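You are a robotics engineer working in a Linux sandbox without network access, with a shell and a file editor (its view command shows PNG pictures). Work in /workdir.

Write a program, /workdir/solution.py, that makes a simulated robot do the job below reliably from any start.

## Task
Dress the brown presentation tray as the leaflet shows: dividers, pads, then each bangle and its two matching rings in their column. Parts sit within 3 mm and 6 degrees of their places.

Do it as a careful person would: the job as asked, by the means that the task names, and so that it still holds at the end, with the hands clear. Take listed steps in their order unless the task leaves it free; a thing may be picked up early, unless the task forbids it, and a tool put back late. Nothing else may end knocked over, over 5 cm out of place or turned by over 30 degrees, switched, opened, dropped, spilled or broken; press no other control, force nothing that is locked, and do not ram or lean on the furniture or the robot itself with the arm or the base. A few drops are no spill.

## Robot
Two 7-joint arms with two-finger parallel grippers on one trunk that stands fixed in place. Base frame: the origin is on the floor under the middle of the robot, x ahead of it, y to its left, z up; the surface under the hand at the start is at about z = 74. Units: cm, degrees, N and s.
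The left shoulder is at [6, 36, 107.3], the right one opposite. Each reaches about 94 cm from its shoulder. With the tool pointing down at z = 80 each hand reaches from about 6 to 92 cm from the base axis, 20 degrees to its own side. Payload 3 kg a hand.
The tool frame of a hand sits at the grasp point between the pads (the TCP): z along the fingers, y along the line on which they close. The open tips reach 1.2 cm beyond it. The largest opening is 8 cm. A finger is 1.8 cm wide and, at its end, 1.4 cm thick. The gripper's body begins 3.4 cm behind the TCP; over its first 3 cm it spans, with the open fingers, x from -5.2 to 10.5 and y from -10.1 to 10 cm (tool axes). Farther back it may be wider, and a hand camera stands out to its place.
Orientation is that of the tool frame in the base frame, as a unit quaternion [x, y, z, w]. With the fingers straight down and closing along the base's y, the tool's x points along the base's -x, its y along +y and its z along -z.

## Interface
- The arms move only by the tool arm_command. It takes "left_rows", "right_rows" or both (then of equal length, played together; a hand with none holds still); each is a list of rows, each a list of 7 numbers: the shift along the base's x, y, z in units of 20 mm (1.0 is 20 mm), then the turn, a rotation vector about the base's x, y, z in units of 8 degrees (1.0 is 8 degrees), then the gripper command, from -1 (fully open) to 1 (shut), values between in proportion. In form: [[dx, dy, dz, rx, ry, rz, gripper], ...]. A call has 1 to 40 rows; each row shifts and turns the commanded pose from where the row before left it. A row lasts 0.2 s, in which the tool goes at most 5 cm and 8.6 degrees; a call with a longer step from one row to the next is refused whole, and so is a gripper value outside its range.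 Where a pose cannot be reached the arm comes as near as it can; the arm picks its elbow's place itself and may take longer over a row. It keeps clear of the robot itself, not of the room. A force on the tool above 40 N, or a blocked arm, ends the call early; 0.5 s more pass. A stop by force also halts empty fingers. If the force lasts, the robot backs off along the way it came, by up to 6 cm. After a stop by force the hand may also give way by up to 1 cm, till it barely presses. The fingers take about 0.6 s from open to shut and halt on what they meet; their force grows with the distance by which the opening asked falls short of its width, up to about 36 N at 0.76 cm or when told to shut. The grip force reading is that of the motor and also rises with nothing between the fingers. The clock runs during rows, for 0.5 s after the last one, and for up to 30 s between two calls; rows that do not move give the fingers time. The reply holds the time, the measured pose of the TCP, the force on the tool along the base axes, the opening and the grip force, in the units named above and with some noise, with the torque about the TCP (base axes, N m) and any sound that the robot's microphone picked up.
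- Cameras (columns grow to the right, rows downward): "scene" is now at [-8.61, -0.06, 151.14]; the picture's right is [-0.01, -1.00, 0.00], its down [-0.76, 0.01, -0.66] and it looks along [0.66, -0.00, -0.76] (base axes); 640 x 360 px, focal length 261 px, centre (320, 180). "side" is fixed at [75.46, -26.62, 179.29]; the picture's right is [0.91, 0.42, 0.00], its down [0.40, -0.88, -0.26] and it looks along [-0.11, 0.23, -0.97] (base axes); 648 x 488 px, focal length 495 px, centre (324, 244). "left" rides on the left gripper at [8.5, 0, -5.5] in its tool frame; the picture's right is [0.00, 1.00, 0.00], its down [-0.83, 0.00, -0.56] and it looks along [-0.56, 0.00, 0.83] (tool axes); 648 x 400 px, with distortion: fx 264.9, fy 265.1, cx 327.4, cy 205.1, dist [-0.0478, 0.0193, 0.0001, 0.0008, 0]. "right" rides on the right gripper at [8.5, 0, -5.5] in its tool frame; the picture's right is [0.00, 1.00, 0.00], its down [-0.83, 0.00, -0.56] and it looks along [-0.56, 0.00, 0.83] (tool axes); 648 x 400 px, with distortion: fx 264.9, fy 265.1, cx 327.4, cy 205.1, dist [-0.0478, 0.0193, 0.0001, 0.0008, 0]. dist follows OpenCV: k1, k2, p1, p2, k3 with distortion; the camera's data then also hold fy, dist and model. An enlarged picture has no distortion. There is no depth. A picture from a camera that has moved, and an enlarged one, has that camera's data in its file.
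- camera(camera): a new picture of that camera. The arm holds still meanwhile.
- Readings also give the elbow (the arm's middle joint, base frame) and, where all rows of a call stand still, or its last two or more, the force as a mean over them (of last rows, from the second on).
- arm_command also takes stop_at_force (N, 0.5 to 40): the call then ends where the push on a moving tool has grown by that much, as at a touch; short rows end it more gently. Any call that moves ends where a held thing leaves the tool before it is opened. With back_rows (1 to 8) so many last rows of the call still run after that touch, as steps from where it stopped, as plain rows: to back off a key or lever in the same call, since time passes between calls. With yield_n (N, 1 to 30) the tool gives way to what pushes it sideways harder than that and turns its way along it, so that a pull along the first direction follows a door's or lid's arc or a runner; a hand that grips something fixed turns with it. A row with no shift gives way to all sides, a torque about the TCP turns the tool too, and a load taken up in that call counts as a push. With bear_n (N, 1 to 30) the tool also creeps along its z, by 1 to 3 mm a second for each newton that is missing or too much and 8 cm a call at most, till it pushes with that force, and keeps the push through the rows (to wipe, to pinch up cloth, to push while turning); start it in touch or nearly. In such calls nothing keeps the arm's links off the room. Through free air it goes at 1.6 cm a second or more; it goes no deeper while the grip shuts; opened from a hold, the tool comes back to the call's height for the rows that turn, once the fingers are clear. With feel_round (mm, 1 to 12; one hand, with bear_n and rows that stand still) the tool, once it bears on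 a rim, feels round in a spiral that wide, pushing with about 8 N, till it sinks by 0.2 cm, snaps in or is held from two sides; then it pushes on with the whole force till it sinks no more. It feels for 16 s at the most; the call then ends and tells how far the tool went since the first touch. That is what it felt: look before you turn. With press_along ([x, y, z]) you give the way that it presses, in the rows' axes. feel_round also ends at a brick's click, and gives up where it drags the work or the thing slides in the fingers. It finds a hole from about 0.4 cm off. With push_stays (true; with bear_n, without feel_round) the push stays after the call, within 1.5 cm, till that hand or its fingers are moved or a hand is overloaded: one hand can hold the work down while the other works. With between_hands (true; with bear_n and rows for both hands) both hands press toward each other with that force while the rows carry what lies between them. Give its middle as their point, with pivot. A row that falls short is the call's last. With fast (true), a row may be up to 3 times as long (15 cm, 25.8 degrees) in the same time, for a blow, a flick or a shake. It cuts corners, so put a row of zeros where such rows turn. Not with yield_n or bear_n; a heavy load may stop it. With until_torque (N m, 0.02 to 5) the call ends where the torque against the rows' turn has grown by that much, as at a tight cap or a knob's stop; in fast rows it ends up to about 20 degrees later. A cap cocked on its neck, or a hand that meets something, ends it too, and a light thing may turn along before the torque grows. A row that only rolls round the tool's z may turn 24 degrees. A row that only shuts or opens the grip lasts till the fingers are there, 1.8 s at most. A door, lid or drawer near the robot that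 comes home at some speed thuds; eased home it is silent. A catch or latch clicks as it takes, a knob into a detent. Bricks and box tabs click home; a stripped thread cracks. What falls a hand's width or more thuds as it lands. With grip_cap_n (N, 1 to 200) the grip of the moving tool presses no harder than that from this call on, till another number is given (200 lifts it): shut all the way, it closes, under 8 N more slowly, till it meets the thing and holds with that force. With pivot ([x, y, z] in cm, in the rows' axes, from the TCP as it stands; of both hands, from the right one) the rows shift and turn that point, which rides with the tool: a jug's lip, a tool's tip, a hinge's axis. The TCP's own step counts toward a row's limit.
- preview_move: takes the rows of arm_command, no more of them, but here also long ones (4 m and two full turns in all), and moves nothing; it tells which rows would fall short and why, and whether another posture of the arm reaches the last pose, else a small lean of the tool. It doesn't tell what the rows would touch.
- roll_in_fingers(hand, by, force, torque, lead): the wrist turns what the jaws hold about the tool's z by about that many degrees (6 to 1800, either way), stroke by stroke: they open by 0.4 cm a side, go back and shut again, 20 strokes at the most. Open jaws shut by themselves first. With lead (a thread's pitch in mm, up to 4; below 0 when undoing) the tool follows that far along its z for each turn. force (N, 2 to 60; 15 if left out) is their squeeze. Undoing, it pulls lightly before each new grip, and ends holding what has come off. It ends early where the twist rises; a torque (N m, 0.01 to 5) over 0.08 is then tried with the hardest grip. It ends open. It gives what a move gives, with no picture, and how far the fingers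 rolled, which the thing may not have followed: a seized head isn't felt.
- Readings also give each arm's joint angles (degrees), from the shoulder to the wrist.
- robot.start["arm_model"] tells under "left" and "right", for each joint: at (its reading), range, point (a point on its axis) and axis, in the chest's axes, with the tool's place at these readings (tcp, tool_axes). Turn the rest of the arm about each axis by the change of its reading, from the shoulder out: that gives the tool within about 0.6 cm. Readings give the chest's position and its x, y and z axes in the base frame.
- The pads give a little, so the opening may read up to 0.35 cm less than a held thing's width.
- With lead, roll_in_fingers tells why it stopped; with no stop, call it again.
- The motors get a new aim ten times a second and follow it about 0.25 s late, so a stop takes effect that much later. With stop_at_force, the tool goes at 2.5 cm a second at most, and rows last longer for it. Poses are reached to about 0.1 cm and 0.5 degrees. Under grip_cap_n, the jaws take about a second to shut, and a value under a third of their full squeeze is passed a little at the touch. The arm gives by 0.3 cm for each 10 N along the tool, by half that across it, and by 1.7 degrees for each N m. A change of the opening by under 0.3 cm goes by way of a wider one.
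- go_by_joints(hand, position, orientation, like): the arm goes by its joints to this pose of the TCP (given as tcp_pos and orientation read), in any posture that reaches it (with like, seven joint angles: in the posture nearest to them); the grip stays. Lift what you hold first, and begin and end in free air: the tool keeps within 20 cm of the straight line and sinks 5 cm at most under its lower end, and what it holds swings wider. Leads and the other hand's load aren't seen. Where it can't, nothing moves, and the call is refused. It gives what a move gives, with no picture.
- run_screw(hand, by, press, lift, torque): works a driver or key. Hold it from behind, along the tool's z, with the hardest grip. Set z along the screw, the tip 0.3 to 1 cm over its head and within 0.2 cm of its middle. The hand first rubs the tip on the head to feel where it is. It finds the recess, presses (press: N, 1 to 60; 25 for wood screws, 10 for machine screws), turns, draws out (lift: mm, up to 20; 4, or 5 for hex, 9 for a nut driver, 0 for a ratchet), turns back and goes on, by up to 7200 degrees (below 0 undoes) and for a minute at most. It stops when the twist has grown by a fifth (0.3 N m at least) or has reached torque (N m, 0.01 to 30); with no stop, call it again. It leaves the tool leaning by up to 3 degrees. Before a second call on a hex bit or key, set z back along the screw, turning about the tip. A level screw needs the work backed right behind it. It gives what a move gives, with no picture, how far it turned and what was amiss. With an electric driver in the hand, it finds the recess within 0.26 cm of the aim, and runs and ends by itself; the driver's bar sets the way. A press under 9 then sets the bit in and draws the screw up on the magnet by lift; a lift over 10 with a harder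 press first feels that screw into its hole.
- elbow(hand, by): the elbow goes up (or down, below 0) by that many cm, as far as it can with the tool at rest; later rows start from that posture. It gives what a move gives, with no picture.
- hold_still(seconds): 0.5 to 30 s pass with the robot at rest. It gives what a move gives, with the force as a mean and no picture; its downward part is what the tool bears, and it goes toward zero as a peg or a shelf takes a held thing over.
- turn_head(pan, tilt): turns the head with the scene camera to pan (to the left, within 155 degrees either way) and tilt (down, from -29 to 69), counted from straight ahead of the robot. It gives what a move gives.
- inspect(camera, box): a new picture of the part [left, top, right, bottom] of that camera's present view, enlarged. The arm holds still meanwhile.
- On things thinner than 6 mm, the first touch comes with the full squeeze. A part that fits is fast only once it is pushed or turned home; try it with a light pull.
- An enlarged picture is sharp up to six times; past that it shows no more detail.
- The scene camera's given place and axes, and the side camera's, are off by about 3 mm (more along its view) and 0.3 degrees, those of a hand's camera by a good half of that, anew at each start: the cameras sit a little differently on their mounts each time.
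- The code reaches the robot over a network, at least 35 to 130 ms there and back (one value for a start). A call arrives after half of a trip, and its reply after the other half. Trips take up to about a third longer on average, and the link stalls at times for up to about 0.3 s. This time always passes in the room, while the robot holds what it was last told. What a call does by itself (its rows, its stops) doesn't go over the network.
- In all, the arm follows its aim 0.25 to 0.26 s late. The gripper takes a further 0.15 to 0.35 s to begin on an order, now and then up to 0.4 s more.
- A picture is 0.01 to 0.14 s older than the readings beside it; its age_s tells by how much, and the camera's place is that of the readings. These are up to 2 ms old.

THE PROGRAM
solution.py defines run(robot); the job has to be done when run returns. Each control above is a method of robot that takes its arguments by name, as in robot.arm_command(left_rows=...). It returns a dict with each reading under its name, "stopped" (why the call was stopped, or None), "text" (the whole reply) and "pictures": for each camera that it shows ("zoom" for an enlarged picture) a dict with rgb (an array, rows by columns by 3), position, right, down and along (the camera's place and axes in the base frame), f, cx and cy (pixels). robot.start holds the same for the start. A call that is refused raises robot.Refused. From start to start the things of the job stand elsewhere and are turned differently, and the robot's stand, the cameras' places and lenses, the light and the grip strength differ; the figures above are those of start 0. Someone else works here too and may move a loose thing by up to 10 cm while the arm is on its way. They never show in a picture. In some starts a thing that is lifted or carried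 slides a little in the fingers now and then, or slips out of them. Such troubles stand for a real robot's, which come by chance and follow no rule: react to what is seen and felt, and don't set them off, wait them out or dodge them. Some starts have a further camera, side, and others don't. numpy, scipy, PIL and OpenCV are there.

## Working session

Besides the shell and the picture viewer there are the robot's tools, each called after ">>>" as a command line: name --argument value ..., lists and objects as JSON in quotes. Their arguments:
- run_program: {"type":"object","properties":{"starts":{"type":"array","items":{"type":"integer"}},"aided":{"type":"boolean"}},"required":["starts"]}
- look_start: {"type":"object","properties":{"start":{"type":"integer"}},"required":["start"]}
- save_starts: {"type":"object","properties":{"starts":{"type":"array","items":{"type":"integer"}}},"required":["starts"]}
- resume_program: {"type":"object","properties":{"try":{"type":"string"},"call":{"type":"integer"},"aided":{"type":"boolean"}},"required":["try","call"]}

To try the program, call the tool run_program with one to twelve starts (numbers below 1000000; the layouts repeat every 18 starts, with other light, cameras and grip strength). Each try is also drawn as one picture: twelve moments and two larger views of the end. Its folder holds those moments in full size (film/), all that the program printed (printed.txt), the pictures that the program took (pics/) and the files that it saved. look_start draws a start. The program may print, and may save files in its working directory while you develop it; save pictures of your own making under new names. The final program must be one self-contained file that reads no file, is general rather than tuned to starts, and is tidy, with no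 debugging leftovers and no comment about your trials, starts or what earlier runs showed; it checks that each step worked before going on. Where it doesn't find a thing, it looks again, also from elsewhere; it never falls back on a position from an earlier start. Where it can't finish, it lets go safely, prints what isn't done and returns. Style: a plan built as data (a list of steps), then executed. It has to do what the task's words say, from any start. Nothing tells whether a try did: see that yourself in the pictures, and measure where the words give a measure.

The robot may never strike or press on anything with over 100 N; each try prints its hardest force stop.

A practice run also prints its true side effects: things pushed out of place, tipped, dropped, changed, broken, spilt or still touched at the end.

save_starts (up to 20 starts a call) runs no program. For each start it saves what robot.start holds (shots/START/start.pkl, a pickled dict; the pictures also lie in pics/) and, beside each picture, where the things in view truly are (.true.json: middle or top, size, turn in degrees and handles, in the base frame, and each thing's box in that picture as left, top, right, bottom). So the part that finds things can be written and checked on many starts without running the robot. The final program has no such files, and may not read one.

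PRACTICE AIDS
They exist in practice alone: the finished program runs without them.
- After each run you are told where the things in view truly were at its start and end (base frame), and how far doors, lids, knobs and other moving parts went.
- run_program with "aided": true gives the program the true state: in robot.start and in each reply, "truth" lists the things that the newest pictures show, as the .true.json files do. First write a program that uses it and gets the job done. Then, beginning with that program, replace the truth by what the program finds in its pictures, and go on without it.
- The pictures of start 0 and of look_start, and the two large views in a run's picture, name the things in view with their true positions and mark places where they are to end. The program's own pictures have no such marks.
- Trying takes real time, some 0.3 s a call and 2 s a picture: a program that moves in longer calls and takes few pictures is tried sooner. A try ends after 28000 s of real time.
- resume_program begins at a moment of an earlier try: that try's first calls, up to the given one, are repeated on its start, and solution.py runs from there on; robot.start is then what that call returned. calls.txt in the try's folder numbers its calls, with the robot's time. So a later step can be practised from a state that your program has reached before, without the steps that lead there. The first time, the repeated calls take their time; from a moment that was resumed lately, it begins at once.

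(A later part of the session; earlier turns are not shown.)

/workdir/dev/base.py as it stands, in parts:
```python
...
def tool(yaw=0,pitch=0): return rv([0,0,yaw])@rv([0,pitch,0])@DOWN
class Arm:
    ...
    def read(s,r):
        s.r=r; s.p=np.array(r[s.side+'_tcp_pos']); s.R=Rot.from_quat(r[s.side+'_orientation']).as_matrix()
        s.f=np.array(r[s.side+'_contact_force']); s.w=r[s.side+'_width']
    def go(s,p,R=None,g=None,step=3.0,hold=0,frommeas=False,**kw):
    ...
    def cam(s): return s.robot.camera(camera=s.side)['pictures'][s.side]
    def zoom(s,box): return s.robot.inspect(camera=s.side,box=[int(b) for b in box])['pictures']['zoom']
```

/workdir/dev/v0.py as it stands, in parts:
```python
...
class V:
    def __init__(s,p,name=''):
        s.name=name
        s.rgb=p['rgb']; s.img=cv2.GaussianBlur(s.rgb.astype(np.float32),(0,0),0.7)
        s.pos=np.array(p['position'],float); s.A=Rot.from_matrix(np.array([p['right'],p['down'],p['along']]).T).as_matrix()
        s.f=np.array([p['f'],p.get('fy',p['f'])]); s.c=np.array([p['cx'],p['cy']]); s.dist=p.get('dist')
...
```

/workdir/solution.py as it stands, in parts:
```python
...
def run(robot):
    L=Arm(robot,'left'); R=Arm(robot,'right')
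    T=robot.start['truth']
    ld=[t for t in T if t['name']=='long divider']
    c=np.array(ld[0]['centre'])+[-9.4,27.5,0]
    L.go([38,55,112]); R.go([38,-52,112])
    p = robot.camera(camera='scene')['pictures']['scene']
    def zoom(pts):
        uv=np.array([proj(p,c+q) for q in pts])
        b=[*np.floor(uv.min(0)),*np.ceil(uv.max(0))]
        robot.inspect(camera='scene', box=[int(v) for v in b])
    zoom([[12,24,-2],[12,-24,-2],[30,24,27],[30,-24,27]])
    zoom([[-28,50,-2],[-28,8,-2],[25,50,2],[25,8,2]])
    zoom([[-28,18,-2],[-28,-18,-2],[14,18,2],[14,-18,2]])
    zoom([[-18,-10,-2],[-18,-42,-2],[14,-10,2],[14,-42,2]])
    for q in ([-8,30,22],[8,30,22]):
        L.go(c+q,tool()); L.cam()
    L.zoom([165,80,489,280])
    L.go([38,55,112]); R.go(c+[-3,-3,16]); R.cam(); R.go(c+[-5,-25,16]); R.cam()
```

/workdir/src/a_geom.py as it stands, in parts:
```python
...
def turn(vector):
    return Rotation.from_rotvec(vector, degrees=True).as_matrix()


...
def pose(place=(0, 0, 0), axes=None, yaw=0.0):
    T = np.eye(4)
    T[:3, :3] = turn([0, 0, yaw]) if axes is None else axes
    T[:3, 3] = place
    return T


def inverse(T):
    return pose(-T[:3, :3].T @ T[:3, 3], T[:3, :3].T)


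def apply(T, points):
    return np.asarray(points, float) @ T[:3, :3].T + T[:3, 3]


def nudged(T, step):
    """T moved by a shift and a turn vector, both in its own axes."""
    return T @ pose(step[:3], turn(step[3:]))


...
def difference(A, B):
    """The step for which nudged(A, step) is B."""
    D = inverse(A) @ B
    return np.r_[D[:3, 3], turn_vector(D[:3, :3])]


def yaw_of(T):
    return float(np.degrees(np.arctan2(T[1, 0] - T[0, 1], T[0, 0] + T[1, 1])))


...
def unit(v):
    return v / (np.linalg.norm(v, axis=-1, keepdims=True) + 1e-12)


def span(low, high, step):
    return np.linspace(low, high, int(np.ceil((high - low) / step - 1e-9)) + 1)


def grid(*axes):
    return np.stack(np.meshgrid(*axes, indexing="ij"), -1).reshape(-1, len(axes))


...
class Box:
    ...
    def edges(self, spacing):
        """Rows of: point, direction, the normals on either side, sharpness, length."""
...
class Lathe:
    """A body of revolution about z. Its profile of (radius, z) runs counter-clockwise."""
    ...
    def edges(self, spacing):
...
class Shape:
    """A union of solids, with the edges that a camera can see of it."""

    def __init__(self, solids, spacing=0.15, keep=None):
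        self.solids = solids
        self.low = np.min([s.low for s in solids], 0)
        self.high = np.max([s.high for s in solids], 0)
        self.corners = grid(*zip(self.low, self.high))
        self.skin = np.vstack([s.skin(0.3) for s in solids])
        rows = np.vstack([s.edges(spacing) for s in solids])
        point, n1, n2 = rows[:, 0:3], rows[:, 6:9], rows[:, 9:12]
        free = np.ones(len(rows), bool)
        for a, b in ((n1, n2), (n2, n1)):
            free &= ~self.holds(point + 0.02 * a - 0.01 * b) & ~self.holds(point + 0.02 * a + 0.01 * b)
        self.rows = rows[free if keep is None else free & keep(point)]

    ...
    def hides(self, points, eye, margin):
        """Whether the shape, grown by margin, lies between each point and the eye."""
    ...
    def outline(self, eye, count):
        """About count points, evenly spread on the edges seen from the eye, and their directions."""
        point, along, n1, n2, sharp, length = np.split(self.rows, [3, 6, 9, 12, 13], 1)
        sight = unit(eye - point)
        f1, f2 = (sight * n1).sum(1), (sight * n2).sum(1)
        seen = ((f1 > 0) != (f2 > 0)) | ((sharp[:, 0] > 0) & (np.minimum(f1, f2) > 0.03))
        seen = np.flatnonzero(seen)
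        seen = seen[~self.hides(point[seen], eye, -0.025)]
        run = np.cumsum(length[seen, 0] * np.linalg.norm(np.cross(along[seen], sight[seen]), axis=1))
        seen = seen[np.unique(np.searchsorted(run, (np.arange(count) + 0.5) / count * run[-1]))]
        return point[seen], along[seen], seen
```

View /workdir/dev/m1.png

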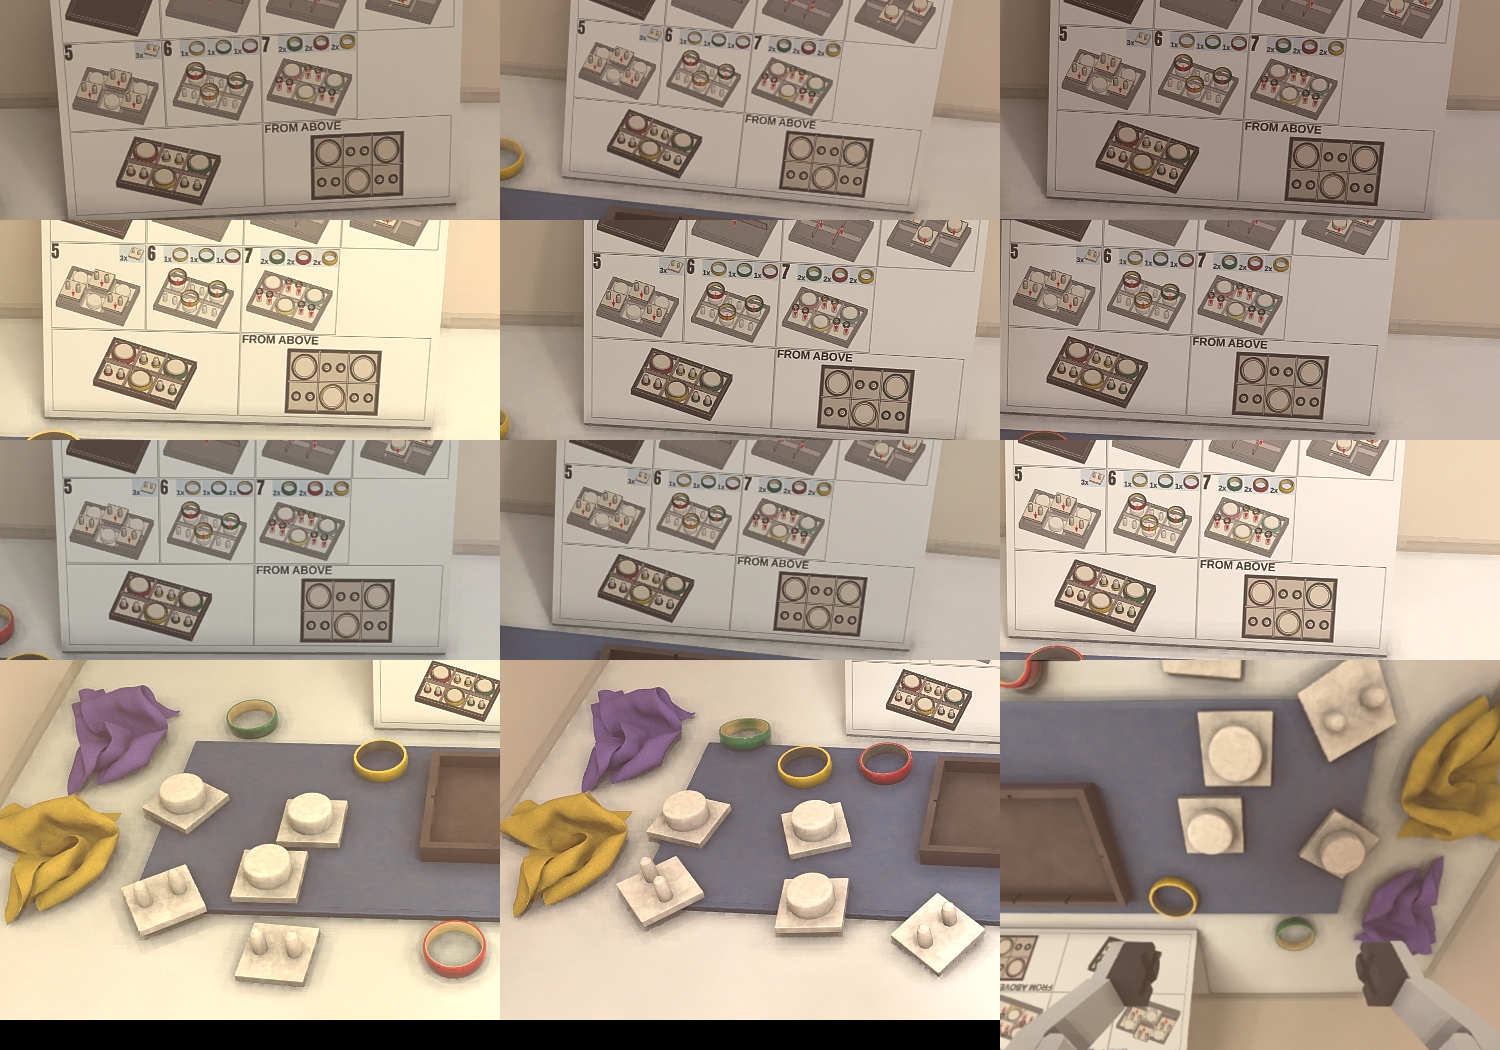

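```bash
cd /workdir/src; python3 - <<'E'
s=open('a_geom.py').read()
s=s.replace('''    def __init__(self, solids, spacing=0.15, keep=None):
        self.solids = solids
''','''    def __init__(self, solids, spacing=0.15, keep=None, rounding=0.0):
        self.solids, self.rounding = solids, rounding
''')
s=s.replace('''        return point[seen], along[seen], seen
''','''        point, along, n1, n2 = point[seen], along[seen], n1[seen], n2[seen]
        across = unit(np.cross(along, sight[seen]))
        across *= np.sign((across * (n1 + n2)).sum(1, keepdims=True))
        across = np.where((np.minimum(f1, f2)[seen] > 0)[:, None], unit(n1 + n2), across)
        return point + self.rounding * sharp[seen] * (across - n1 - n2), along
''')
open('a_geom.py','w').write(s)
E
cat > b_parts.py <<'E'

# ------------------------------------------------------------------ the things of the job
# Each has its origin in the middle of its underside, except for the round ones (their middle)
# and the tray (the middle of its floor).

TABLE_Z, MAT_THICKNESS = 74.0, 1.0
PITCH, RIM, FLOOR = 7.5, 1.8, 0.5
DIVIDER_HEIGHT, PAD_HEIGHT, PEG_OFFSET = 2.5, 1.0, 1.8


def tray_shape():
    inner_x, inner_y, wall, groove, slot = 7.35, 11.1, 0.9, 0.4, 0.18
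    z = (-FLOOR, RIM)
    solids = [Box((-inner_x, inner_x), (-inner_y, inner_y), (-FLOOR, 0))]
    for s in (-1, 1):
        solids.append(Box((s * (inner_x + groove), s * (inner_x + wall)), (-inner_y - wall, inner_y + wall), z))
        solids.append(Box((-inner_x - groove, inner_x + groove), (s * (inner_y + groove), s * (inner_y + wall)), z))
        for y in ((-inner_y, -PITCH / 2 - slot), (-PITCH / 2 + slot, PITCH / 2 - slot), (PITCH / 2 + slot, inner_y)):
            solids.append(Box((s * inner_x, s * (inner_x + groove)), y, z))
        for x in ((-inner_x - groove, -slot), (slot, inner_x + groove)):
            solids.append(Box(x, (s * inner_y, s * (inner_y + groove)), z))
    return Shape(solids, keep=lambda p: p[:, 2] > RIM - 0.01)


def divider_shape(length, notches, notch_on_top):
    """It lies along its x."""
    lower, upper = (0, DIVIDER_HEIGHT / 2), (DIVIDER_HEIGHT / 2, DIVIDER_HEIGHT)
    whole, cut = (lower, upper) if notch_on_top else (upper, lower)
    ends = [-length / 2] + [x + s * 0.19 for x in notches for s in (-1, 1)] + [length / 2]
    solids = [Box((-length / 2, length / 2), (-0.15, 0.15), whole)]
    return Shape(solids + [Box(x, (-0.15, 0.15), cut) for x in zip(ends[::2], ends[1::2])], spacing=0.06)


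def pad_shape(posts):
    return Shape([Box((-3.55, 3.55), (-3.55, 3.55), (0.08, PAD_HEIGHT))] + posts, rounding=0.08)


def post(radius, shoulder, top_radius, top, y=0.0):
    return Lathe([(0, 0.5), (radius, 0.5), (radius, shoulder), (top_radius, top), (0, top)], y, smooth=(2, 3))


def band_shape(inner, edge, outer, half):
    belly = outer - (outer - edge) / 4
    profile = [(inner, -half), (edge, -half), (belly, -half / 2), (outer, 0), (belly, half / 2), (edge, half), (inner, half)]
    return Shape([Lathe(profile, smooth=(1, 2, 3, 4, 5))])


# rest: height of the origin over what it lies on; period: the turn after which it looks the same
Kind = namedtuple("Kind", "name shape rest period")
TRAY = Kind("tray", tray_shape(), FLOOR, 180)
LONG = Kind("long divider", divider_shape(22.85, (-PITCH / 2, PITCH / 2), True), 0.0, 180)
SHORT = Kind("short divider", divider_shape(15.35, (0,), False), 0.0, 180)
BANGLE_PAD = Kind("bangle pad", pad_shape([post(2.5, 2.95, 2.33, 3.2)]), 0.0, 90)
RING_PAD = Kind("ring pad", pad_shape([post(0.75, 3.2, 0.41, 4.0, s * PEG_OFFSET) for s in (-1, 1)]), 0.0, 180)
BANGLE = Kind("bangle", band_shape(2.9, 3.19, 3.3, 0.8), 0.8, 0)
RING = Kind("ring", band_shape(0.92, 1.09, 1.21, 0.4), 0.4, 0)
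LEAFLET = Kind("leaflet", Shape([Box((0, 0.05), (-21, 21), (0, 29.7))], spacing=0.4), 0.0, 360)

E
cat > c_vision.py <<'E'

# ------------------------------------------------------------------ pictures

class View:
    """A picture with its camera and its edges. mount corrects the camera's given place."""

    def __init__(self, picture, mount=np.zeros(6)):
        self.rgb = np.asarray(picture["rgb"])
        self.height, self.width = self.rgb.shape[:2]
        axes = np.array([picture["right"], picture["down"], picture["along"]], float).T
        self.given = pose(picture["position"], Rotation.from_matrix(axes).as_matrix())
        self.pose = nudged(self.given, mount)
        self.focal = np.array([picture["f"], picture.get("fy", picture["f"])], float)
        self.centre = np.array([picture["cx"], picture["cy"]], float) - 0.5
        self.lens = picture.get("dist")
        self.covered = np.zeros((self.height, self.width), np.uint8)
        image = cv2.GaussianBlur(np.log(self.rgb.astype(np.float32) + 50), (0, 0), 0.8)
        gx, gy = cv2.Scharr(image, -1, 1, 0) / 32, cv2.Scharr(image, -1, 0, 1) / 32
        self.tensor = np.dstack([(gx * gx).sum(2), (gx * gy).sum(2), (gy * gy).sum(2)])
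        self.faint = max(4 * float(np.median(self.tensor[..., 0] + self.tensor[..., 2])), 0.012 ** 2)
        self.maps = {}

    @property
    def eye(self):
        return self.pose[:3, 3]

    def project(self, points):
        local = (points - self.eye) @ self.pose[:3, :3]
        xy = local[..., :2] / np.maximum(local[..., 2:], 0.5)
        if self.lens is not None:
            k1, k2, p1, p2 = self.lens[:4]
            x, y, rr = xy[..., :1], xy[..., 1:], (xy * xy).sum(-1, keepdims=True)
            xy = xy * (1 + k1 * rr + k2 * rr * rr) + np.concatenate(
                [2 * p1 * x * y + p2 * (rr + 2 * x * x), p1 * (rr + 2 * y * y) + 2 * p2 * x * y], -1)
        return xy * self.focal + self.centre

    def pixel_size(self, point):
        return max(float((point - self.eye) @ self.pose[:3, 2]), 1.0) / self.focal[0]

    def shows(self, pixels, border=3):
        u, v = np.round(pixels[..., 0]).astype(int), np.round(pixels[..., 1]).astype(int)
        inside = (u >= border) & (u < self.width - border) & (v >= border) & (v < self.height - border)
        return inside & (self.covered[np.clip(v, 0, self.height - 1), np.clip(u, 0, self.width - 1)] == 0)

    def cover(self, points):
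        hull = cv2.convexHull(np.clip(self.project(points), -9999, 9999).astype(np.int32))
        cv2.fillConvexPoly(self.covered, hull, 1)

    def colours(self, points):
        pixels = self.project(points)
        u, v = np.round(pixels[self.shows(pixels)]).astype(int).T
        return self.rgb[v, u].astype(float)

    @staticmethod
    def energy(tensor, normal_x, normal_y):
        """The squared contrast across an edge, and the same less that along the edge."""
        across = tensor[..., 0] * normal_x ** 2 + 2 * tensor[..., 1] * normal_x * normal_y + tensor[..., 2] * normal_y ** 2
        return across, np.maximum(across - 3 * (tensor[..., 0] + tensor[..., 2] - across), 0)

    def edge_maps(self, slack):
        """For each of twelve directions: how well an edge runs that way within slack pixels."""
        if slack not in self.maps:
            disc = cv2.getStructuringElement(cv2.MORPH_ELLIPSE, (2 * slack + 1, 2 * slack + 1))
            maps = []
            for angle in np.arange(12) * np.pi / 12:
                energy = self.energy(self.tensor, np.float32(np.cos(angle)), np.float32(np.sin(angle)))[1]
                strength = cv2.blur(energy / (energy + np.float32(4 * self.faint)), (3, 3))
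                strength = cv2.GaussianBlur(cv2.dilate(strength, disc), (0, 0), 0.5 + slack / 2)
                maps.append(strength - 0.5 * cv2.GaussianBlur(strength, (0, 0), 4 + 3 * slack))
            maps = np.array(maps)
            maps[:, self.covered > 0] = maps[:, 0] = maps[:, -1] = maps[:, :, 0] = maps[:, :, -1] = 0.1
            self.maps[slack] = maps
        return self.maps[slack]

    def edges_near(self, pixels, normals, reach, keep=5):
        """The offsets and strengths of the best edges along each normal."""
        t = np.arange(-np.ceil(reach) - 1, np.ceil(reach) + 1.1, 0.5)
        q = (pixels[:, None] + t[:, None] * normals[:, None]).astype(np.float32)
        tensor = sum(cv2.remap(self.tensor, q[..., 0] - np.float32(s * normals[:, 1:]), q[..., 1] + np.float32(s * normals[:, :1]),
                               cv2.INTER_CUBIC, borderMode=cv2.BORDER_REPLICATE) for s in (-1, 0, 1)) / 3
        across, energy = self.energy(tensor, normals[:, :1], normals[:, 1:])
        g = np.sqrt(np.maximum(across, 1e-12))
        before, at, after = g[:, :-2], g[:, 1:-1], g[:, 2:]
        strength = energy / (energy + self.faint) * np.sqrt(g / cv2.dilate(g, np.ones((1, 17))))
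        strength = strength[:, 1:-1] * ((at > before) & (at >= after) & self.shows(q[:, 1:-1], 1))
        offset = t[1:-1] + 0.25 * np.clip((before - after) / np.minimum(before - 2 * at + after, -1e-9), -2, 2)
        best = np.argsort(-strength, 1)[:, :keep]
        return np.take_along_axis(offset, best, 1), np.take_along_axis(strength, best, 1)

    def outline(self, shape, T, count, blockers=()):
        """The shape's visible edge points: in its own axes, as pixels, and their normals there."""
        local, along = shape.outline(apply(inverse(T), self.eye), count)
        points = apply(T, local)
        seen = (points - self.eye) @ self.pose[:3, 2] > 1
        for other, place in blockers:
            back = inverse(place)
            seen &= ~other.hides(apply(back, points), apply(back, self.eye), 0.08)
        pixels = self.project(points[seen])
        tangent = unit(self.project(apply(T, local + 1e-3 * along)[seen]) - pixels)
        return local[seen], pixels, tangent[:, ::-1] * [-1, 1]


def search(shape, view, turns, places, step, blockers=(), best=1, apart=2.0):
    """The best poses, as (score, pose), among all the turns at all the places."""
    places = places[view.shows(view.project(places), -40) | (len(places) < 2000)]
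    if not len(places):
        return []
    size = np.linalg.norm(places.mean(0) - view.eye) * 0.25
    cells = np.unique(((places[:, :2] - places[:, :2].min(0)) // size).astype(int) @ [1000, 1], return_inverse=True)[1]
    scores, which = np.full(len(places), -1.0), np.zeros(len(places), int)
    for cell in range(cells.max() + 1):
        members = np.flatnonzero(cells == cell)
        middle = places[members].mean(0)
        maps = view.edge_maps(int(np.clip(round(0.45 * step / view.pixel_size(middle)), 1, 9)))
        for k, axes in enumerate(turns):
            local, _, normals = view.outline(shape, pose(middle, axes), 64, blockers)
            if len(local) < 8:
                continue
            way = np.round(np.arctan2(normals[:, 1], normals[:, 0]) * 12 / np.pi).astype(int) % 12
            pixels = view.project(places[members, None] + local @ axes.T) + 0.5
            u = np.clip(pixels[..., 0], 0, view.width - 1).astype(int)
            v = np.clip(pixels[..., 1], 0, view.height - 1).astype(int)
            score = maps[way, v, u].mean(1)
            better = score > scores[members]
            scores[members[better]], which[members[better]] = score[better], k
    found = []
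    while len(found) < best and scores.max() > 0:
        k = int(scores.argmax())
        found.append((float(scores[k]), pose(places[k], turns[which[k]])))
        scores[np.linalg.norm(places - places[k], axis=1) < apart] = -1
    return found


# quality: the share of the visible edges that the pictures show; seen: the share of them in view
Fit = namedtuple("Fit", "pose quality seen")
Evidence = namedtuple("Evidence", "slope offset strength noise weight")


def gather(shape, T, view, spread, blockers=(), count=260, camera=False):
    """Edges near the outline, and how the outline moves with a nudge of T (and of the camera)."""
    local, pixels, normals = view.outline(shape, T, count, blockers)
    shown = view.shows(pixels)
    if shown.sum() < 10:
        return None
    local, pixels, normals = local[shown], pixels[shown], normals[shown]
    moved = [nudged(T, step) for step in 1e-3 * np.eye(6)]
    if camera:
        moved += [view.pose @ inverse(nudged(view.pose, step)) @ T for step in 1e-3 * np.eye(6)]
    slope = np.stack([((view.project(apply(M, local)) - pixels) * normals).sum(1) * 1e3 for M in moved], 1)
    noise = float(np.hypot(0.45, 0.014 / view.pixel_size(apply(T, local.mean(0)))))
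    reach = np.clip(2 * np.percentile(np.linalg.norm(slope * spread, axis=1), 90) + 3 * noise, 3, 40)
    offset, strength = view.edges_near(pixels, normals, reach)
    return Evidence(slope, offset, strength, np.full(len(local), noise), np.full(len(local), 50.0 / count))


def settle(evidence, centre, doubt, spread, starts):
    """The step that lays the outline best on the edges, under a prior (centre, doubt)."""
    slope, offset, strength, noise, weight = (np.concatenate(part) for part in zip(*evidence))
    steps = np.random.default_rng(0).normal(size=(starts, len(centre))) * spread
    steps[0] = 0
    width = max(0.5 * np.median(np.linalg.norm(slope * spread, axis=1) / noise), 1.0)
    pairs = (slope[:, :, None] * slope[:, None]).reshape(len(slope), -1)
    for blur in [*np.geomspace(min(width, 8.0), 1.0, 6), 1.0, 1.0]:
        match = strength * np.exp(-0.125 * (((steps @ slope.T)[..., None] - offset) / (blur * noise)[:, None]) ** 2 * 2)
        target = offset[np.arange(len(offset)), match.argmax(2)]
        pull = match.max(2) * weight / (blur * noise) ** 2
        stiffness = (pull @ pairs).reshape(len(steps), len(centre), -1) + np.diag(doubt ** -2.0)
        steps = np.linalg.solve(stiffness, ((pull * target) @ slope + centre / doubt ** 2)[..., None])[..., 0]
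    score = match.max(2) @ weight - 0.25 * (((steps - centre) / doubt) ** 2).sum(1)
    best = int(score.argmax())
    return steps[best], float(match[best].max(1).mean())


def refine(shape, start, views, doubt, blockers=(), spread=None, prior=None):
    """The pose near start that fits the views best. doubt: how far it may be from prior."""
    doubt = np.array(doubt, float)
    spread = doubt if spread is None else np.minimum(spread, doubt)
    T, quality, seen = start, 0.0, 0.0
    for share, starts in ((1.0, 60), (0.35, 20), (0.05, 1)):
        evidence = [e for e in (gather(shape, T, view, spread * share, blockers) for view in views) if e]
        if not evidence:
            return Fit(T, 0.0, 0.0)
        step, quality = settle(evidence, difference(T, start if prior is None else prior), doubt, spread * share, starts)
        T, seen = nudged(T, step), max(len(e.noise) for e in evidence) / 260
    return Fit(T, quality, seen)


def calibrate(shape, start, views, blockers=()):
    """The pose of a thing at rest, and the camera's mount, from views taken at several poses."""
    T, mount, quality = start, np.zeros(6), 0.0
    doubt = np.array([1, 1, 1, 0.15, 0.15, 3, 0.2, 0.2, 0.2, 0.2, 0.2, 0.2])
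    spread = np.array([0.15, 0.15, 0.15, 0.1, 0.1, 0.3, 0.15, 0.15, 0.15, 0.15, 0.15, 0.15])
    for share, starts in ((1.0, 40), (0.5, 20), (0.1, 1), (0.05, 1)):
        for view in views:
            view.pose = nudged(view.given, mount)
        evidence = [e for e in (gather(shape, T, view, spread * share, blockers, camera=True) for view in views) if e]
        if not evidence:
            break
        step, quality = settle(evidence, np.r_[difference(T, start), -mount], doubt, spread * share, starts)
        T, mount = nudged(T, step[:6]), mount + step[6:]
    return Fit(T, quality, 1.0), mount

E
cd ../dev; cat > lib.py <<'E'
import json,glob,os,pickle,time
from PIL import Image
import cv2
for _f in sorted(glob.glob('/workdir/src/[a-y]_*.py')): exec(compile(open(_f).read(),_f,'exec'))
np.set_printoptions(precision=2,suppress=True,linewidth=160)
def load(f):
    p=json.load(open(f.replace('.png','.json'))); p['rgb']=np.array(Image.open(f).convert('RGB')); return p
def truth(s):
    th={}
    for f in glob.glob(f'/workdir/shots/{s%18}/pics/*.true.json'):
        for t in json.load(open(f))['things']: th[(t['name'],tuple(t['centre']))]=t
    return list(th.values())
def tray_true(s): return np.array([t for t in truth(s) if t['name']=='long divider'][0]['centre'])+[-9.4,27.5,-1.0]
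def draw(view,items,col=(0,255,0)):
    im=np.zeros((400,648,3),np.uint8); im[:view.height,:view.width]=view.rgb[:400]
    im[:view.height,:view.width][view.covered>0]//=2
    for sh,T in items:
        for q in view.outline(sh,T,200)[1]:
            if np.abs(q).max()<5000: cv2.circle(im,tuple(np.round(q).astype(int)),0,col,-1)
    return im
def sheet(ims,f='/workdir/dev/m1.png',cols=3,scale=1):
    ims=list(ims)
    while len(ims)%cols: ims.append(ims[0]*0)
    a=np.vstack([np.hstack(ims[i:i+cols]) for i in range(0,len(ims),cols)])
    if scale!=1: a=cv2.resize(a,None,fx=scale,fy=scale,interpolation=cv2.INTER_AREA)
    Image.fromarray(a).save(f)
E
cat > t1.py <<'E'
from lib import *
# tray from the plain start picture, parts from the zoomed left area
for s in range(18):
    d=f'/workdir/runs/003_start{s}/pics/' if s<9 else f'/workdir/runs/005_start{s}/pics/'
    t0=time.time(); c=tray_true(s)
    v=View(load(d+('002_scene.png' if s<9 else '004_scene.png')))
    pl=grid(span(45,90,.6),span(-25,25,.6),[75.5])
    r=search(TRAY.shape,v,[turn([0,0,a]) for a in range(-30,31,3)],pl,.6,best=2,apart=4)
    out=f'{s} tray {r[0][0]:.2f} {r[1][0]:.2f} {r[0][1][:3,3]-c} {yaw_of(r[0][1]):.0f} t{time.time()-t0:.1f}'
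    v=View(load(d+('004_zoom.png' if s<9 else '006_zoom.png')))
    for K in (BANGLE_PAD,RING_PAD,BANGLE):
        t0=time.time()
        pl=grid(span(c[0]-28,c[0]+22,.4),span(c[1]-10,c[1]+48,.4),[74.7+K.rest])
        r=search(K.shape,v,[turn([0,0,a]) for a in np.arange(0,max(K.period,1),7.5)],pl,.4,best=9,apart=3)
        tr=[t for t in truth(s) if t['name'].endswith(K.name)]
        out+=f'\n   {K.name}:'
        for sc,T in r:
            f=refine(K.shape,T,[v],[.5,.5,.5,7,7,5])
            dd=min(np.linalg.norm(f.pose[:2,3]-t['centre'][:2]) for t in tr)
            out+=f' {sc:.2f}/{f.quality:.2f}'+(f'*({dd:.1f})' if dd<2.5 else '')
        out+=f' t{time.time()-t0:.1f}'
    if s in (0,1,7,11,12,13): print(out)
    else: print(out.split('\n')[0])
E
python3 t1.py
```

```text
0 tray 0.53 0.46 [-0.9  0.   0. ] 0 t2.4
   bangle pad: 0.64/0.70*(0.7) 0.63/0.69*(0.6) 0.58/0.61 0.56/0.62*(1.2) 0.53/0.62 0.45/0.48 0.45/0.61 0.42/0.30 0.41/0.43 t3.9
   ring pad: 0.60/0.65*(0.6) 0.56/0.50 0.55/0.70*(0.7) 0.54/0.53 0.47/0.49 0.46/0.52 0.46/0.62*(0.7) 0.37/0.29 0.37/0.44 t4.5
   bangle: 0.60/0.64*(0.3) 0.60/0.51*(0.9) 0.59/0.68*(0.6) 0.43/0.38 0.42/0.36 0.41/0.37 0.35/0.35 0.34/0.30 0.31/0.26 t0.6
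1 tray 0.59 0.42 [-1.9   0.36  0.  ] 0 t1.3
   bangle pad: 0.60/0.76*(0.5) 0.58/0.69*(0.6) 0.54/0.56 0.53/0.73*(0.9) 0.49/0.63 0.45/0.49 0.44/0.55 0.42/0.36 0.40/0.59 t2.1
   ring pad: 0.62/0.66*(0.7) 0.54/0.68*(0.6) 0.49/0.58 0.47/0.63*(1.9) 0.47/0.52 0.44/0.50 0.42/0.58 0.37/0.34 0.36/0.36 t4.5
   bangle: 0.61/0.69*(0.7) 0.54/0.64*(0.8) 0.51/0.66*(1.5) 0.39/0.38 0.39/0.34 0.36/0.39 0.34/0.32 0.33/0.39 0.33/0.34 t1.3
2 tray 0.57 0.46 [-0.7  -0.24  0.  ] 0 t3.1
3 tray 0.57 0.46 [-0.9  0.   0. ] 0 t2.4
4 tray 0.57 0.48 [-0.5   0.24  0.  ] -3 t2.1
5 tray 0.52 0.47 [-0.1   0.36  0.  ] 0 t2.7
6 tray 0.59 0.47 [-0.7  -0.24  0.  ] 0 t2.1
7 tray 0.54 0.44 [-1.3   0.24  0.  ] 0 t2.6
   bangle pad: 0.59/0.67*(0.7) 0.51/0.60 0.47/0.67 0.47/0.70*(0.8) 0.47/0.63 0.44/0.54 0.44/0.61*(1.7) 0.43/0.48 0.33/0.28 t3.5
   ring pad: 0.52/0.74*(0.1) 0.51/0.61*(1.3) 0.49/0.53 0.45/0.71*(0.3) 0.45/0.49 0.44/0.42 0.43/0.57 0.33/0.45 0.31/0.40 t5.5
   bangle: 0.62/0.72*(0.6) 0.61/0.67*(0.5) 0.50/0.65*(0.8) 0.37/0.39 0.34/0.33 0.31/0.35 0.31/0.25 0.31/0.34 0.29/0.31 t1.0
8 tray 0.54 0.46 [-0.3   0.36  0.  ] 0 t2.4
9 tray 0.54 0.45 [-0.3   0.24  0.  ] 0 t2.1
10 tray 0.57 0.46 [-0.7  -0.24  0.  ] 0 t2.8
11 tray 0.56 0.44 [-0.3   0.83  0.  ] 0 t2.1
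   bangle pad: 0.66/0.75*(0.9) 0.64/0.69*(0.7) 0.53/0.73*(0.4) 0.51/0.66 0.49/0.62 0.44/0.43 0.36/0.50 0.34/0.48 0.32/0.49 t4.9
   ring pad: 0.54/0.55 0.54/0.58 0.54/0.73*(0.4) 0.53/0.68*(0.8) 0.50/0.59 0.42/0.49 0.38/0.51*(0.6) 0.31/0.39 0.31/0.41 t7.0
   bangle: 0.60/0.74*(0.8) 0.59/0.63*(0.6) 0.49/0.66*(0.8) 0.40/0.37 0.37/0.32 0.36/0.36 0.34/0.26 0.30/0.28 0.27/0.20 t1.3
12 tray 0.57 0.40 [0.1 0.6 0. ] 0 t1.9
   bangle pad: 0.65/0.66*(1.3) 0.62/0.70*(1.3) 0.52/0.72*(1.6) 0.51/0.71 0.50/0.65 0.40/0.33 0.36/0.42 0.36/0.46 0.35/0.28 t4.7
   ring pad: 0.56/0.49 0.56/0.75*(1.4) 0.56/0.55 0.50/0.69*(0.6) 0.39/0.52 0.35/0.23 0.33/0.31 0.32/0.45 0.31/0.51 t8.1
   bangle: 0.64/0.73*(0.9) 0.61/0.69*(1.5) 0.58/0.67*(1.0) 0.44/0.37 0.42/0.36 0.36/0.28 0.32/0.36 0.31/0.18 0.30/0.27 t1.2
13 tray 0.55 0.45 [-0.9   0.36  0.  ] 0 t2.6
   bangle pad: 0.66/0.70*(0.6) 0.60/0.72 0.58/0.60 0.57/0.80*(0.7) 0.56/0.62 0.55/0.65*(1.4) 0.42/0.45 0.42/0.39 0.34/0.51 t4.2
   ring pad: 0.64/0.77*(0.7) 0.61/0.69*(0.6) 0.58/0.54 0.54/0.64*(0.4) 0.45/0.56 0.44/0.48 0.43/0.59 0.38/0.34 0.35/0.39 t7.0
   bangle: 0.61/0.67*(0.6) 0.48/0.67*(0.9) 0.46/0.62*(1.1) 0.43/0.37 0.39/0.35 0.35/0.36 0.34/0.32 0.33/0.27 0.32/0.25 t1.0
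14 tray 0.57 0.47 [-1.1   0.24  0.  ] 0 t2.4
15 tray 0.57 0.48 [-0.3  -0.83  0.  ] 0 t2.3
16 tray 0.57 0.47 [-0.1   0.95  0.  ] 3 t1.8
17 tray 0.61 0.47 [ 0.1  -0.24  0.  ] 0 t2.4
```

```bash
cd /workdir; cat dev/base.py > solution.py; cat >> solution.py <<'E'
def run(robot):
    R=Arm(robot,'right'); L=Arm(robot,'left')
    L.go([40,42,110])
    def rel(d,**k): return R.go(R.p+np.array(d),R=R.R,frommeas=True,**k)
    for g in (-1,0.6):
        R.go([54,-8,78],tool(),g=g,hold=3,frommeas=True)
        rel([0,0,-3],step=0.1,stop_at_force=3)
        r=rel([0,0,0],hold=3); print(r.get('right_mean force'))
        rel([0,0,3])
    for d in ([.1,0,0],[.03,0,0],[-.03,0,0],[0,.03,0],[0,-.03,0],[0,0,-.1],[0,0,-1],[0,0,1]):
        R.go(R.cp+d,hold=1)
    R.go([60,-20,85],tool(40),frommeas=True)
    R.go([76.83,-27.56,83],tool(90),hold=1); R.cam()
    for _ in range(2): R.go([76.83,-27.56,79.2],tool(90),hold=1,frommeas=True)
    R.go([76.83,-27.56,77.4],tool(90),hold=1,frommeas=True,step=.3,stop_at_force=4); R.cam()
    r=R.go(R.cp,g=1,hold=2); print(r['right_grip_force'],r['right_moment']); R.cam()
    R.go(R.cp+[0,0,5],step=1,hold=1)
    R.go([67.43,-.05,82],tool(90),frommeas=True,hold=1); R.cam()
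    for _ in range(2): R.go([67.43,-.05,79.7],tool(90),frommeas=True,hold=1)
    R.cam(); R.zoom([220,0,436,300]); robot.inspect(camera='scene',box=[275,130,360,180])
    r=R.go([67.43,-.05,77.3],tool(90),frommeas=True,hold=1,step=.1,stop_at_force=4); print(r['text']); R.cam()
    R.go(R.p,g=.6,hold=2,frommeas=True); R.go(R.p+[0,0,8],frommeas=True); R.cam()
    print(robot.preview_move(right_rows=[[20,0,0,0,0,0,1]]))
    print(robot.preview_move(right_rows=[[1,0,0,0,0,0,1]]))
E
```

```text
(no output)
```

>>> run_program --starts '[0]'

```text
start 0: the program ran to its end; ended at 50 s after 41 calls; force stops 0; side effects: none; picture: runs/006_start0/film.png
truly, at the start (base frame, cm): long divider middle [76.9, -27.5, 76.5], turned -90.0 degrees; short divider middle [70.5, -27.5, 76.5], turned -90.0 degrees; short divider middle [73.7, -27.5, 76.5], turned -90.0 degrees; bangle pad middle [46.3, 19.7, 75.6], turned -151.0 degrees; red resin bangle middle [51.2, 6.0, 75.7], turned 93.0 degrees; ring pad middle [54.1, 39.3, 77.0], turned -95.0 degrees; yellow resin ring middle [60.5, -23.5, 76.4], turned -90.0 degrees; yellow resin ring middle [55.5, -18.5, 76.4], turned -90.0 degrees; bangle pad middle [65.0, 18.7, 76.6], turned -90.0 degrees; green resin bangle middle [84.0, 27.2, 74.8], turned -154.0 degrees; ring pad middle [74.3, 38.7, 77.0], turned 79.0 degrees; red resin ring middle [55.5, -28.5, 76.4], turned -90.0 degrees; red resin ring middle [60.5, -18.5, 76.4], turned -90.0 degrees; bangle pad middle [65.0, 37.5, 76.6], turned -90.0 degrees; yellow resin bangle middle [74.0, 17.9, 75.8], turned 69.0 degrees; ring pad middle [56.0, 18.7, 77.0], turned -90.0 degrees
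truly, at the end (base frame, cm): long divider middle [67.5, 0.0, 77.7], turned -90.0 degrees; short divider middle [70.5, -27.5, 76.5], turned -90.0 degrees; short divider middle [73.7, -27.5, 76.5], turned -90.0 degrees; bangle pad middle [46.3, 19.7, 75.6], turned -151.0 degrees; red resin bangle middle [51.2, 6.0, 75.7], turned 93.0 degrees; ring pad middle [54.1, 39.3, 77.0], turned -95.0 degrees; yellow resin ring middle [60.5, -23.5, 76.4], turned -90.0 degrees; yellow resin ring middle [55.5, -18.5, 76.4], turned -90.0 degrees; bangle pad middle [65.0, 18.7, 76.6], turned -90.0 degrees; green resin bangle middle [84.0, 27.2, 74.8], turned -154.0 degrees; ring pad middle [74.3, 38.7, 77.0], turned 79.0 degrees; red resin ring middle [55.5, -28.5, 76.4], turned -90.0 degrees; red resin ring middle [60.5, -18.5, 76.4], turned -90.0 degrees; bangle pad middle [65.0, 37.5, 76.6], turned -90.0 degrees; yellow resin bangle middle [74.0, 17.9, 75.8], turned 69.0 degrees; ring pad middle [56.0, 18.7, 77.0], turned -90.0 degrees
 -27.56  77.4 ] err [ 0.03  0.01 -0.05] [-0.16  0.    0.  ] f [ 0.3 -1.1  0.1] w 0.23 
35.8 [0.0, -0.03, 0.01]
right t 40.3 to [ 76.83 -27.56  82.4 ] err [ 0.01 -0.05 -0.11] [-0.16  0.    0.  ] f [-0.2  0.7 -1.3] w 0.23 
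right t 43.0 to [ 6.743e+01 -5.000e-02  8.200e+01] err [-0.06  0.11 -0.02] [ 0.32 -0.   -0.08] f [-0.6 -0.3  0. ] w 0.23 
right t 44.0 to [ 6.743e+01 -5.000e-02  7.970e+01] err [ 0.06 -0.02 -0.12] [-0.24 -0.08 -0.16] f [0.  0.4 0. ] w 0.23 
right t 45.0 to [ 6.743e+01 -5.000e-02  7.970e+01] err [0.01 0.1  0.1 ] [-0.24 -0.08 -0.16] f [0.6 0.6 0.3] w 0.23 
right t 47.6 to [ 6.743e+01 -5.000e-02  7.730e+01] err [-0.02  0.1   2.04] [-0.08 -0.08 -0.16] f [-0.4  0.3  0.2] w 0.23 stopped in row 9 (right hand): the force on the tool changed by as much as was asked; the commanded pose now lies on the row's line, as far along as the tool got
time_s: 47.6
left_tcp_pos: [40.18, 41.97, 110.22]
left_orientation: [0.0, 1.0, 0.0, 0.0]
left_contact_force: [-0.4, -0.1, 0.3]
left_moment: [-0.04, -0.03, -0.03]
left_width: 8.01
left_grip_force: 0.1
left_joint angles: [0.6, -38.3, -9.1, 149.2, -6.1, 68.9, -4.4]
left_elbow: [-7.28, 37.1, 137.13]
right_tcp_pos: [67.41, 0.05, 79.34]
right_orientation: [-0.706, 0.708, -0.001, 0.0]
right_contact_force: [-0.4, 0.3, 0.2]
right_moment: [-0.03, 0.02, 0.01]
right_width: 0.23
right_grip_force: 36.3
right_joint angles: [13.3, 52.4, 21.3, 84.7, -23.2, 47.3, -47.0]
right_elbow: [34.11, -26.19, 120.47]
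right joints allow a turn about the tool's z of: [200.0, -170.0]
chest position: [0.01, -0.01, 107.3]
chest axes: [[1.0, 0.0, 0.0], [0.0, 1.0, -0.0001], [0.0, 0.0001, 1.0]]
head pan, tilt: [-0.4, 49.0]
stopped in row 9 (right hand): the force on the tool changed by as much as was asked; the commanded pose now lies on the row's line, as far along as the tool got
right t 49.1 to [6.741e+01 5.000e-02 7.934e+01] err [ 0.02 -0.01 -0.04] [ 0.08 -0.08  0.49] f [ 1.1  0.2 -0.1] w 1.68 
right t 50.2 to [6.743e+01 4.000e-02 8.730e+01] err [-0.05 -0.04 -0.14] [0.08 0.41 0.  ] f [ 0.   0.7 -0.6] w 1.68 
{'stopped': None, 'text': 'right hand would fall short: row 1 (row 1: the arm is stretched; short by 29.2 cm and 0.0 degrees; no clear posture reaches the last pose from here)', 'right hand would fall short': 'row 1 (row 1: the arm is stretched; short by 29.2 cm and 0.0 degrees; no clear posture reaches the last pose from here)', 'pictures': {}}
{'stopped': None, 'text': 'every row is in reach', 'every row is in reach': '', 'pictures': {}}
```

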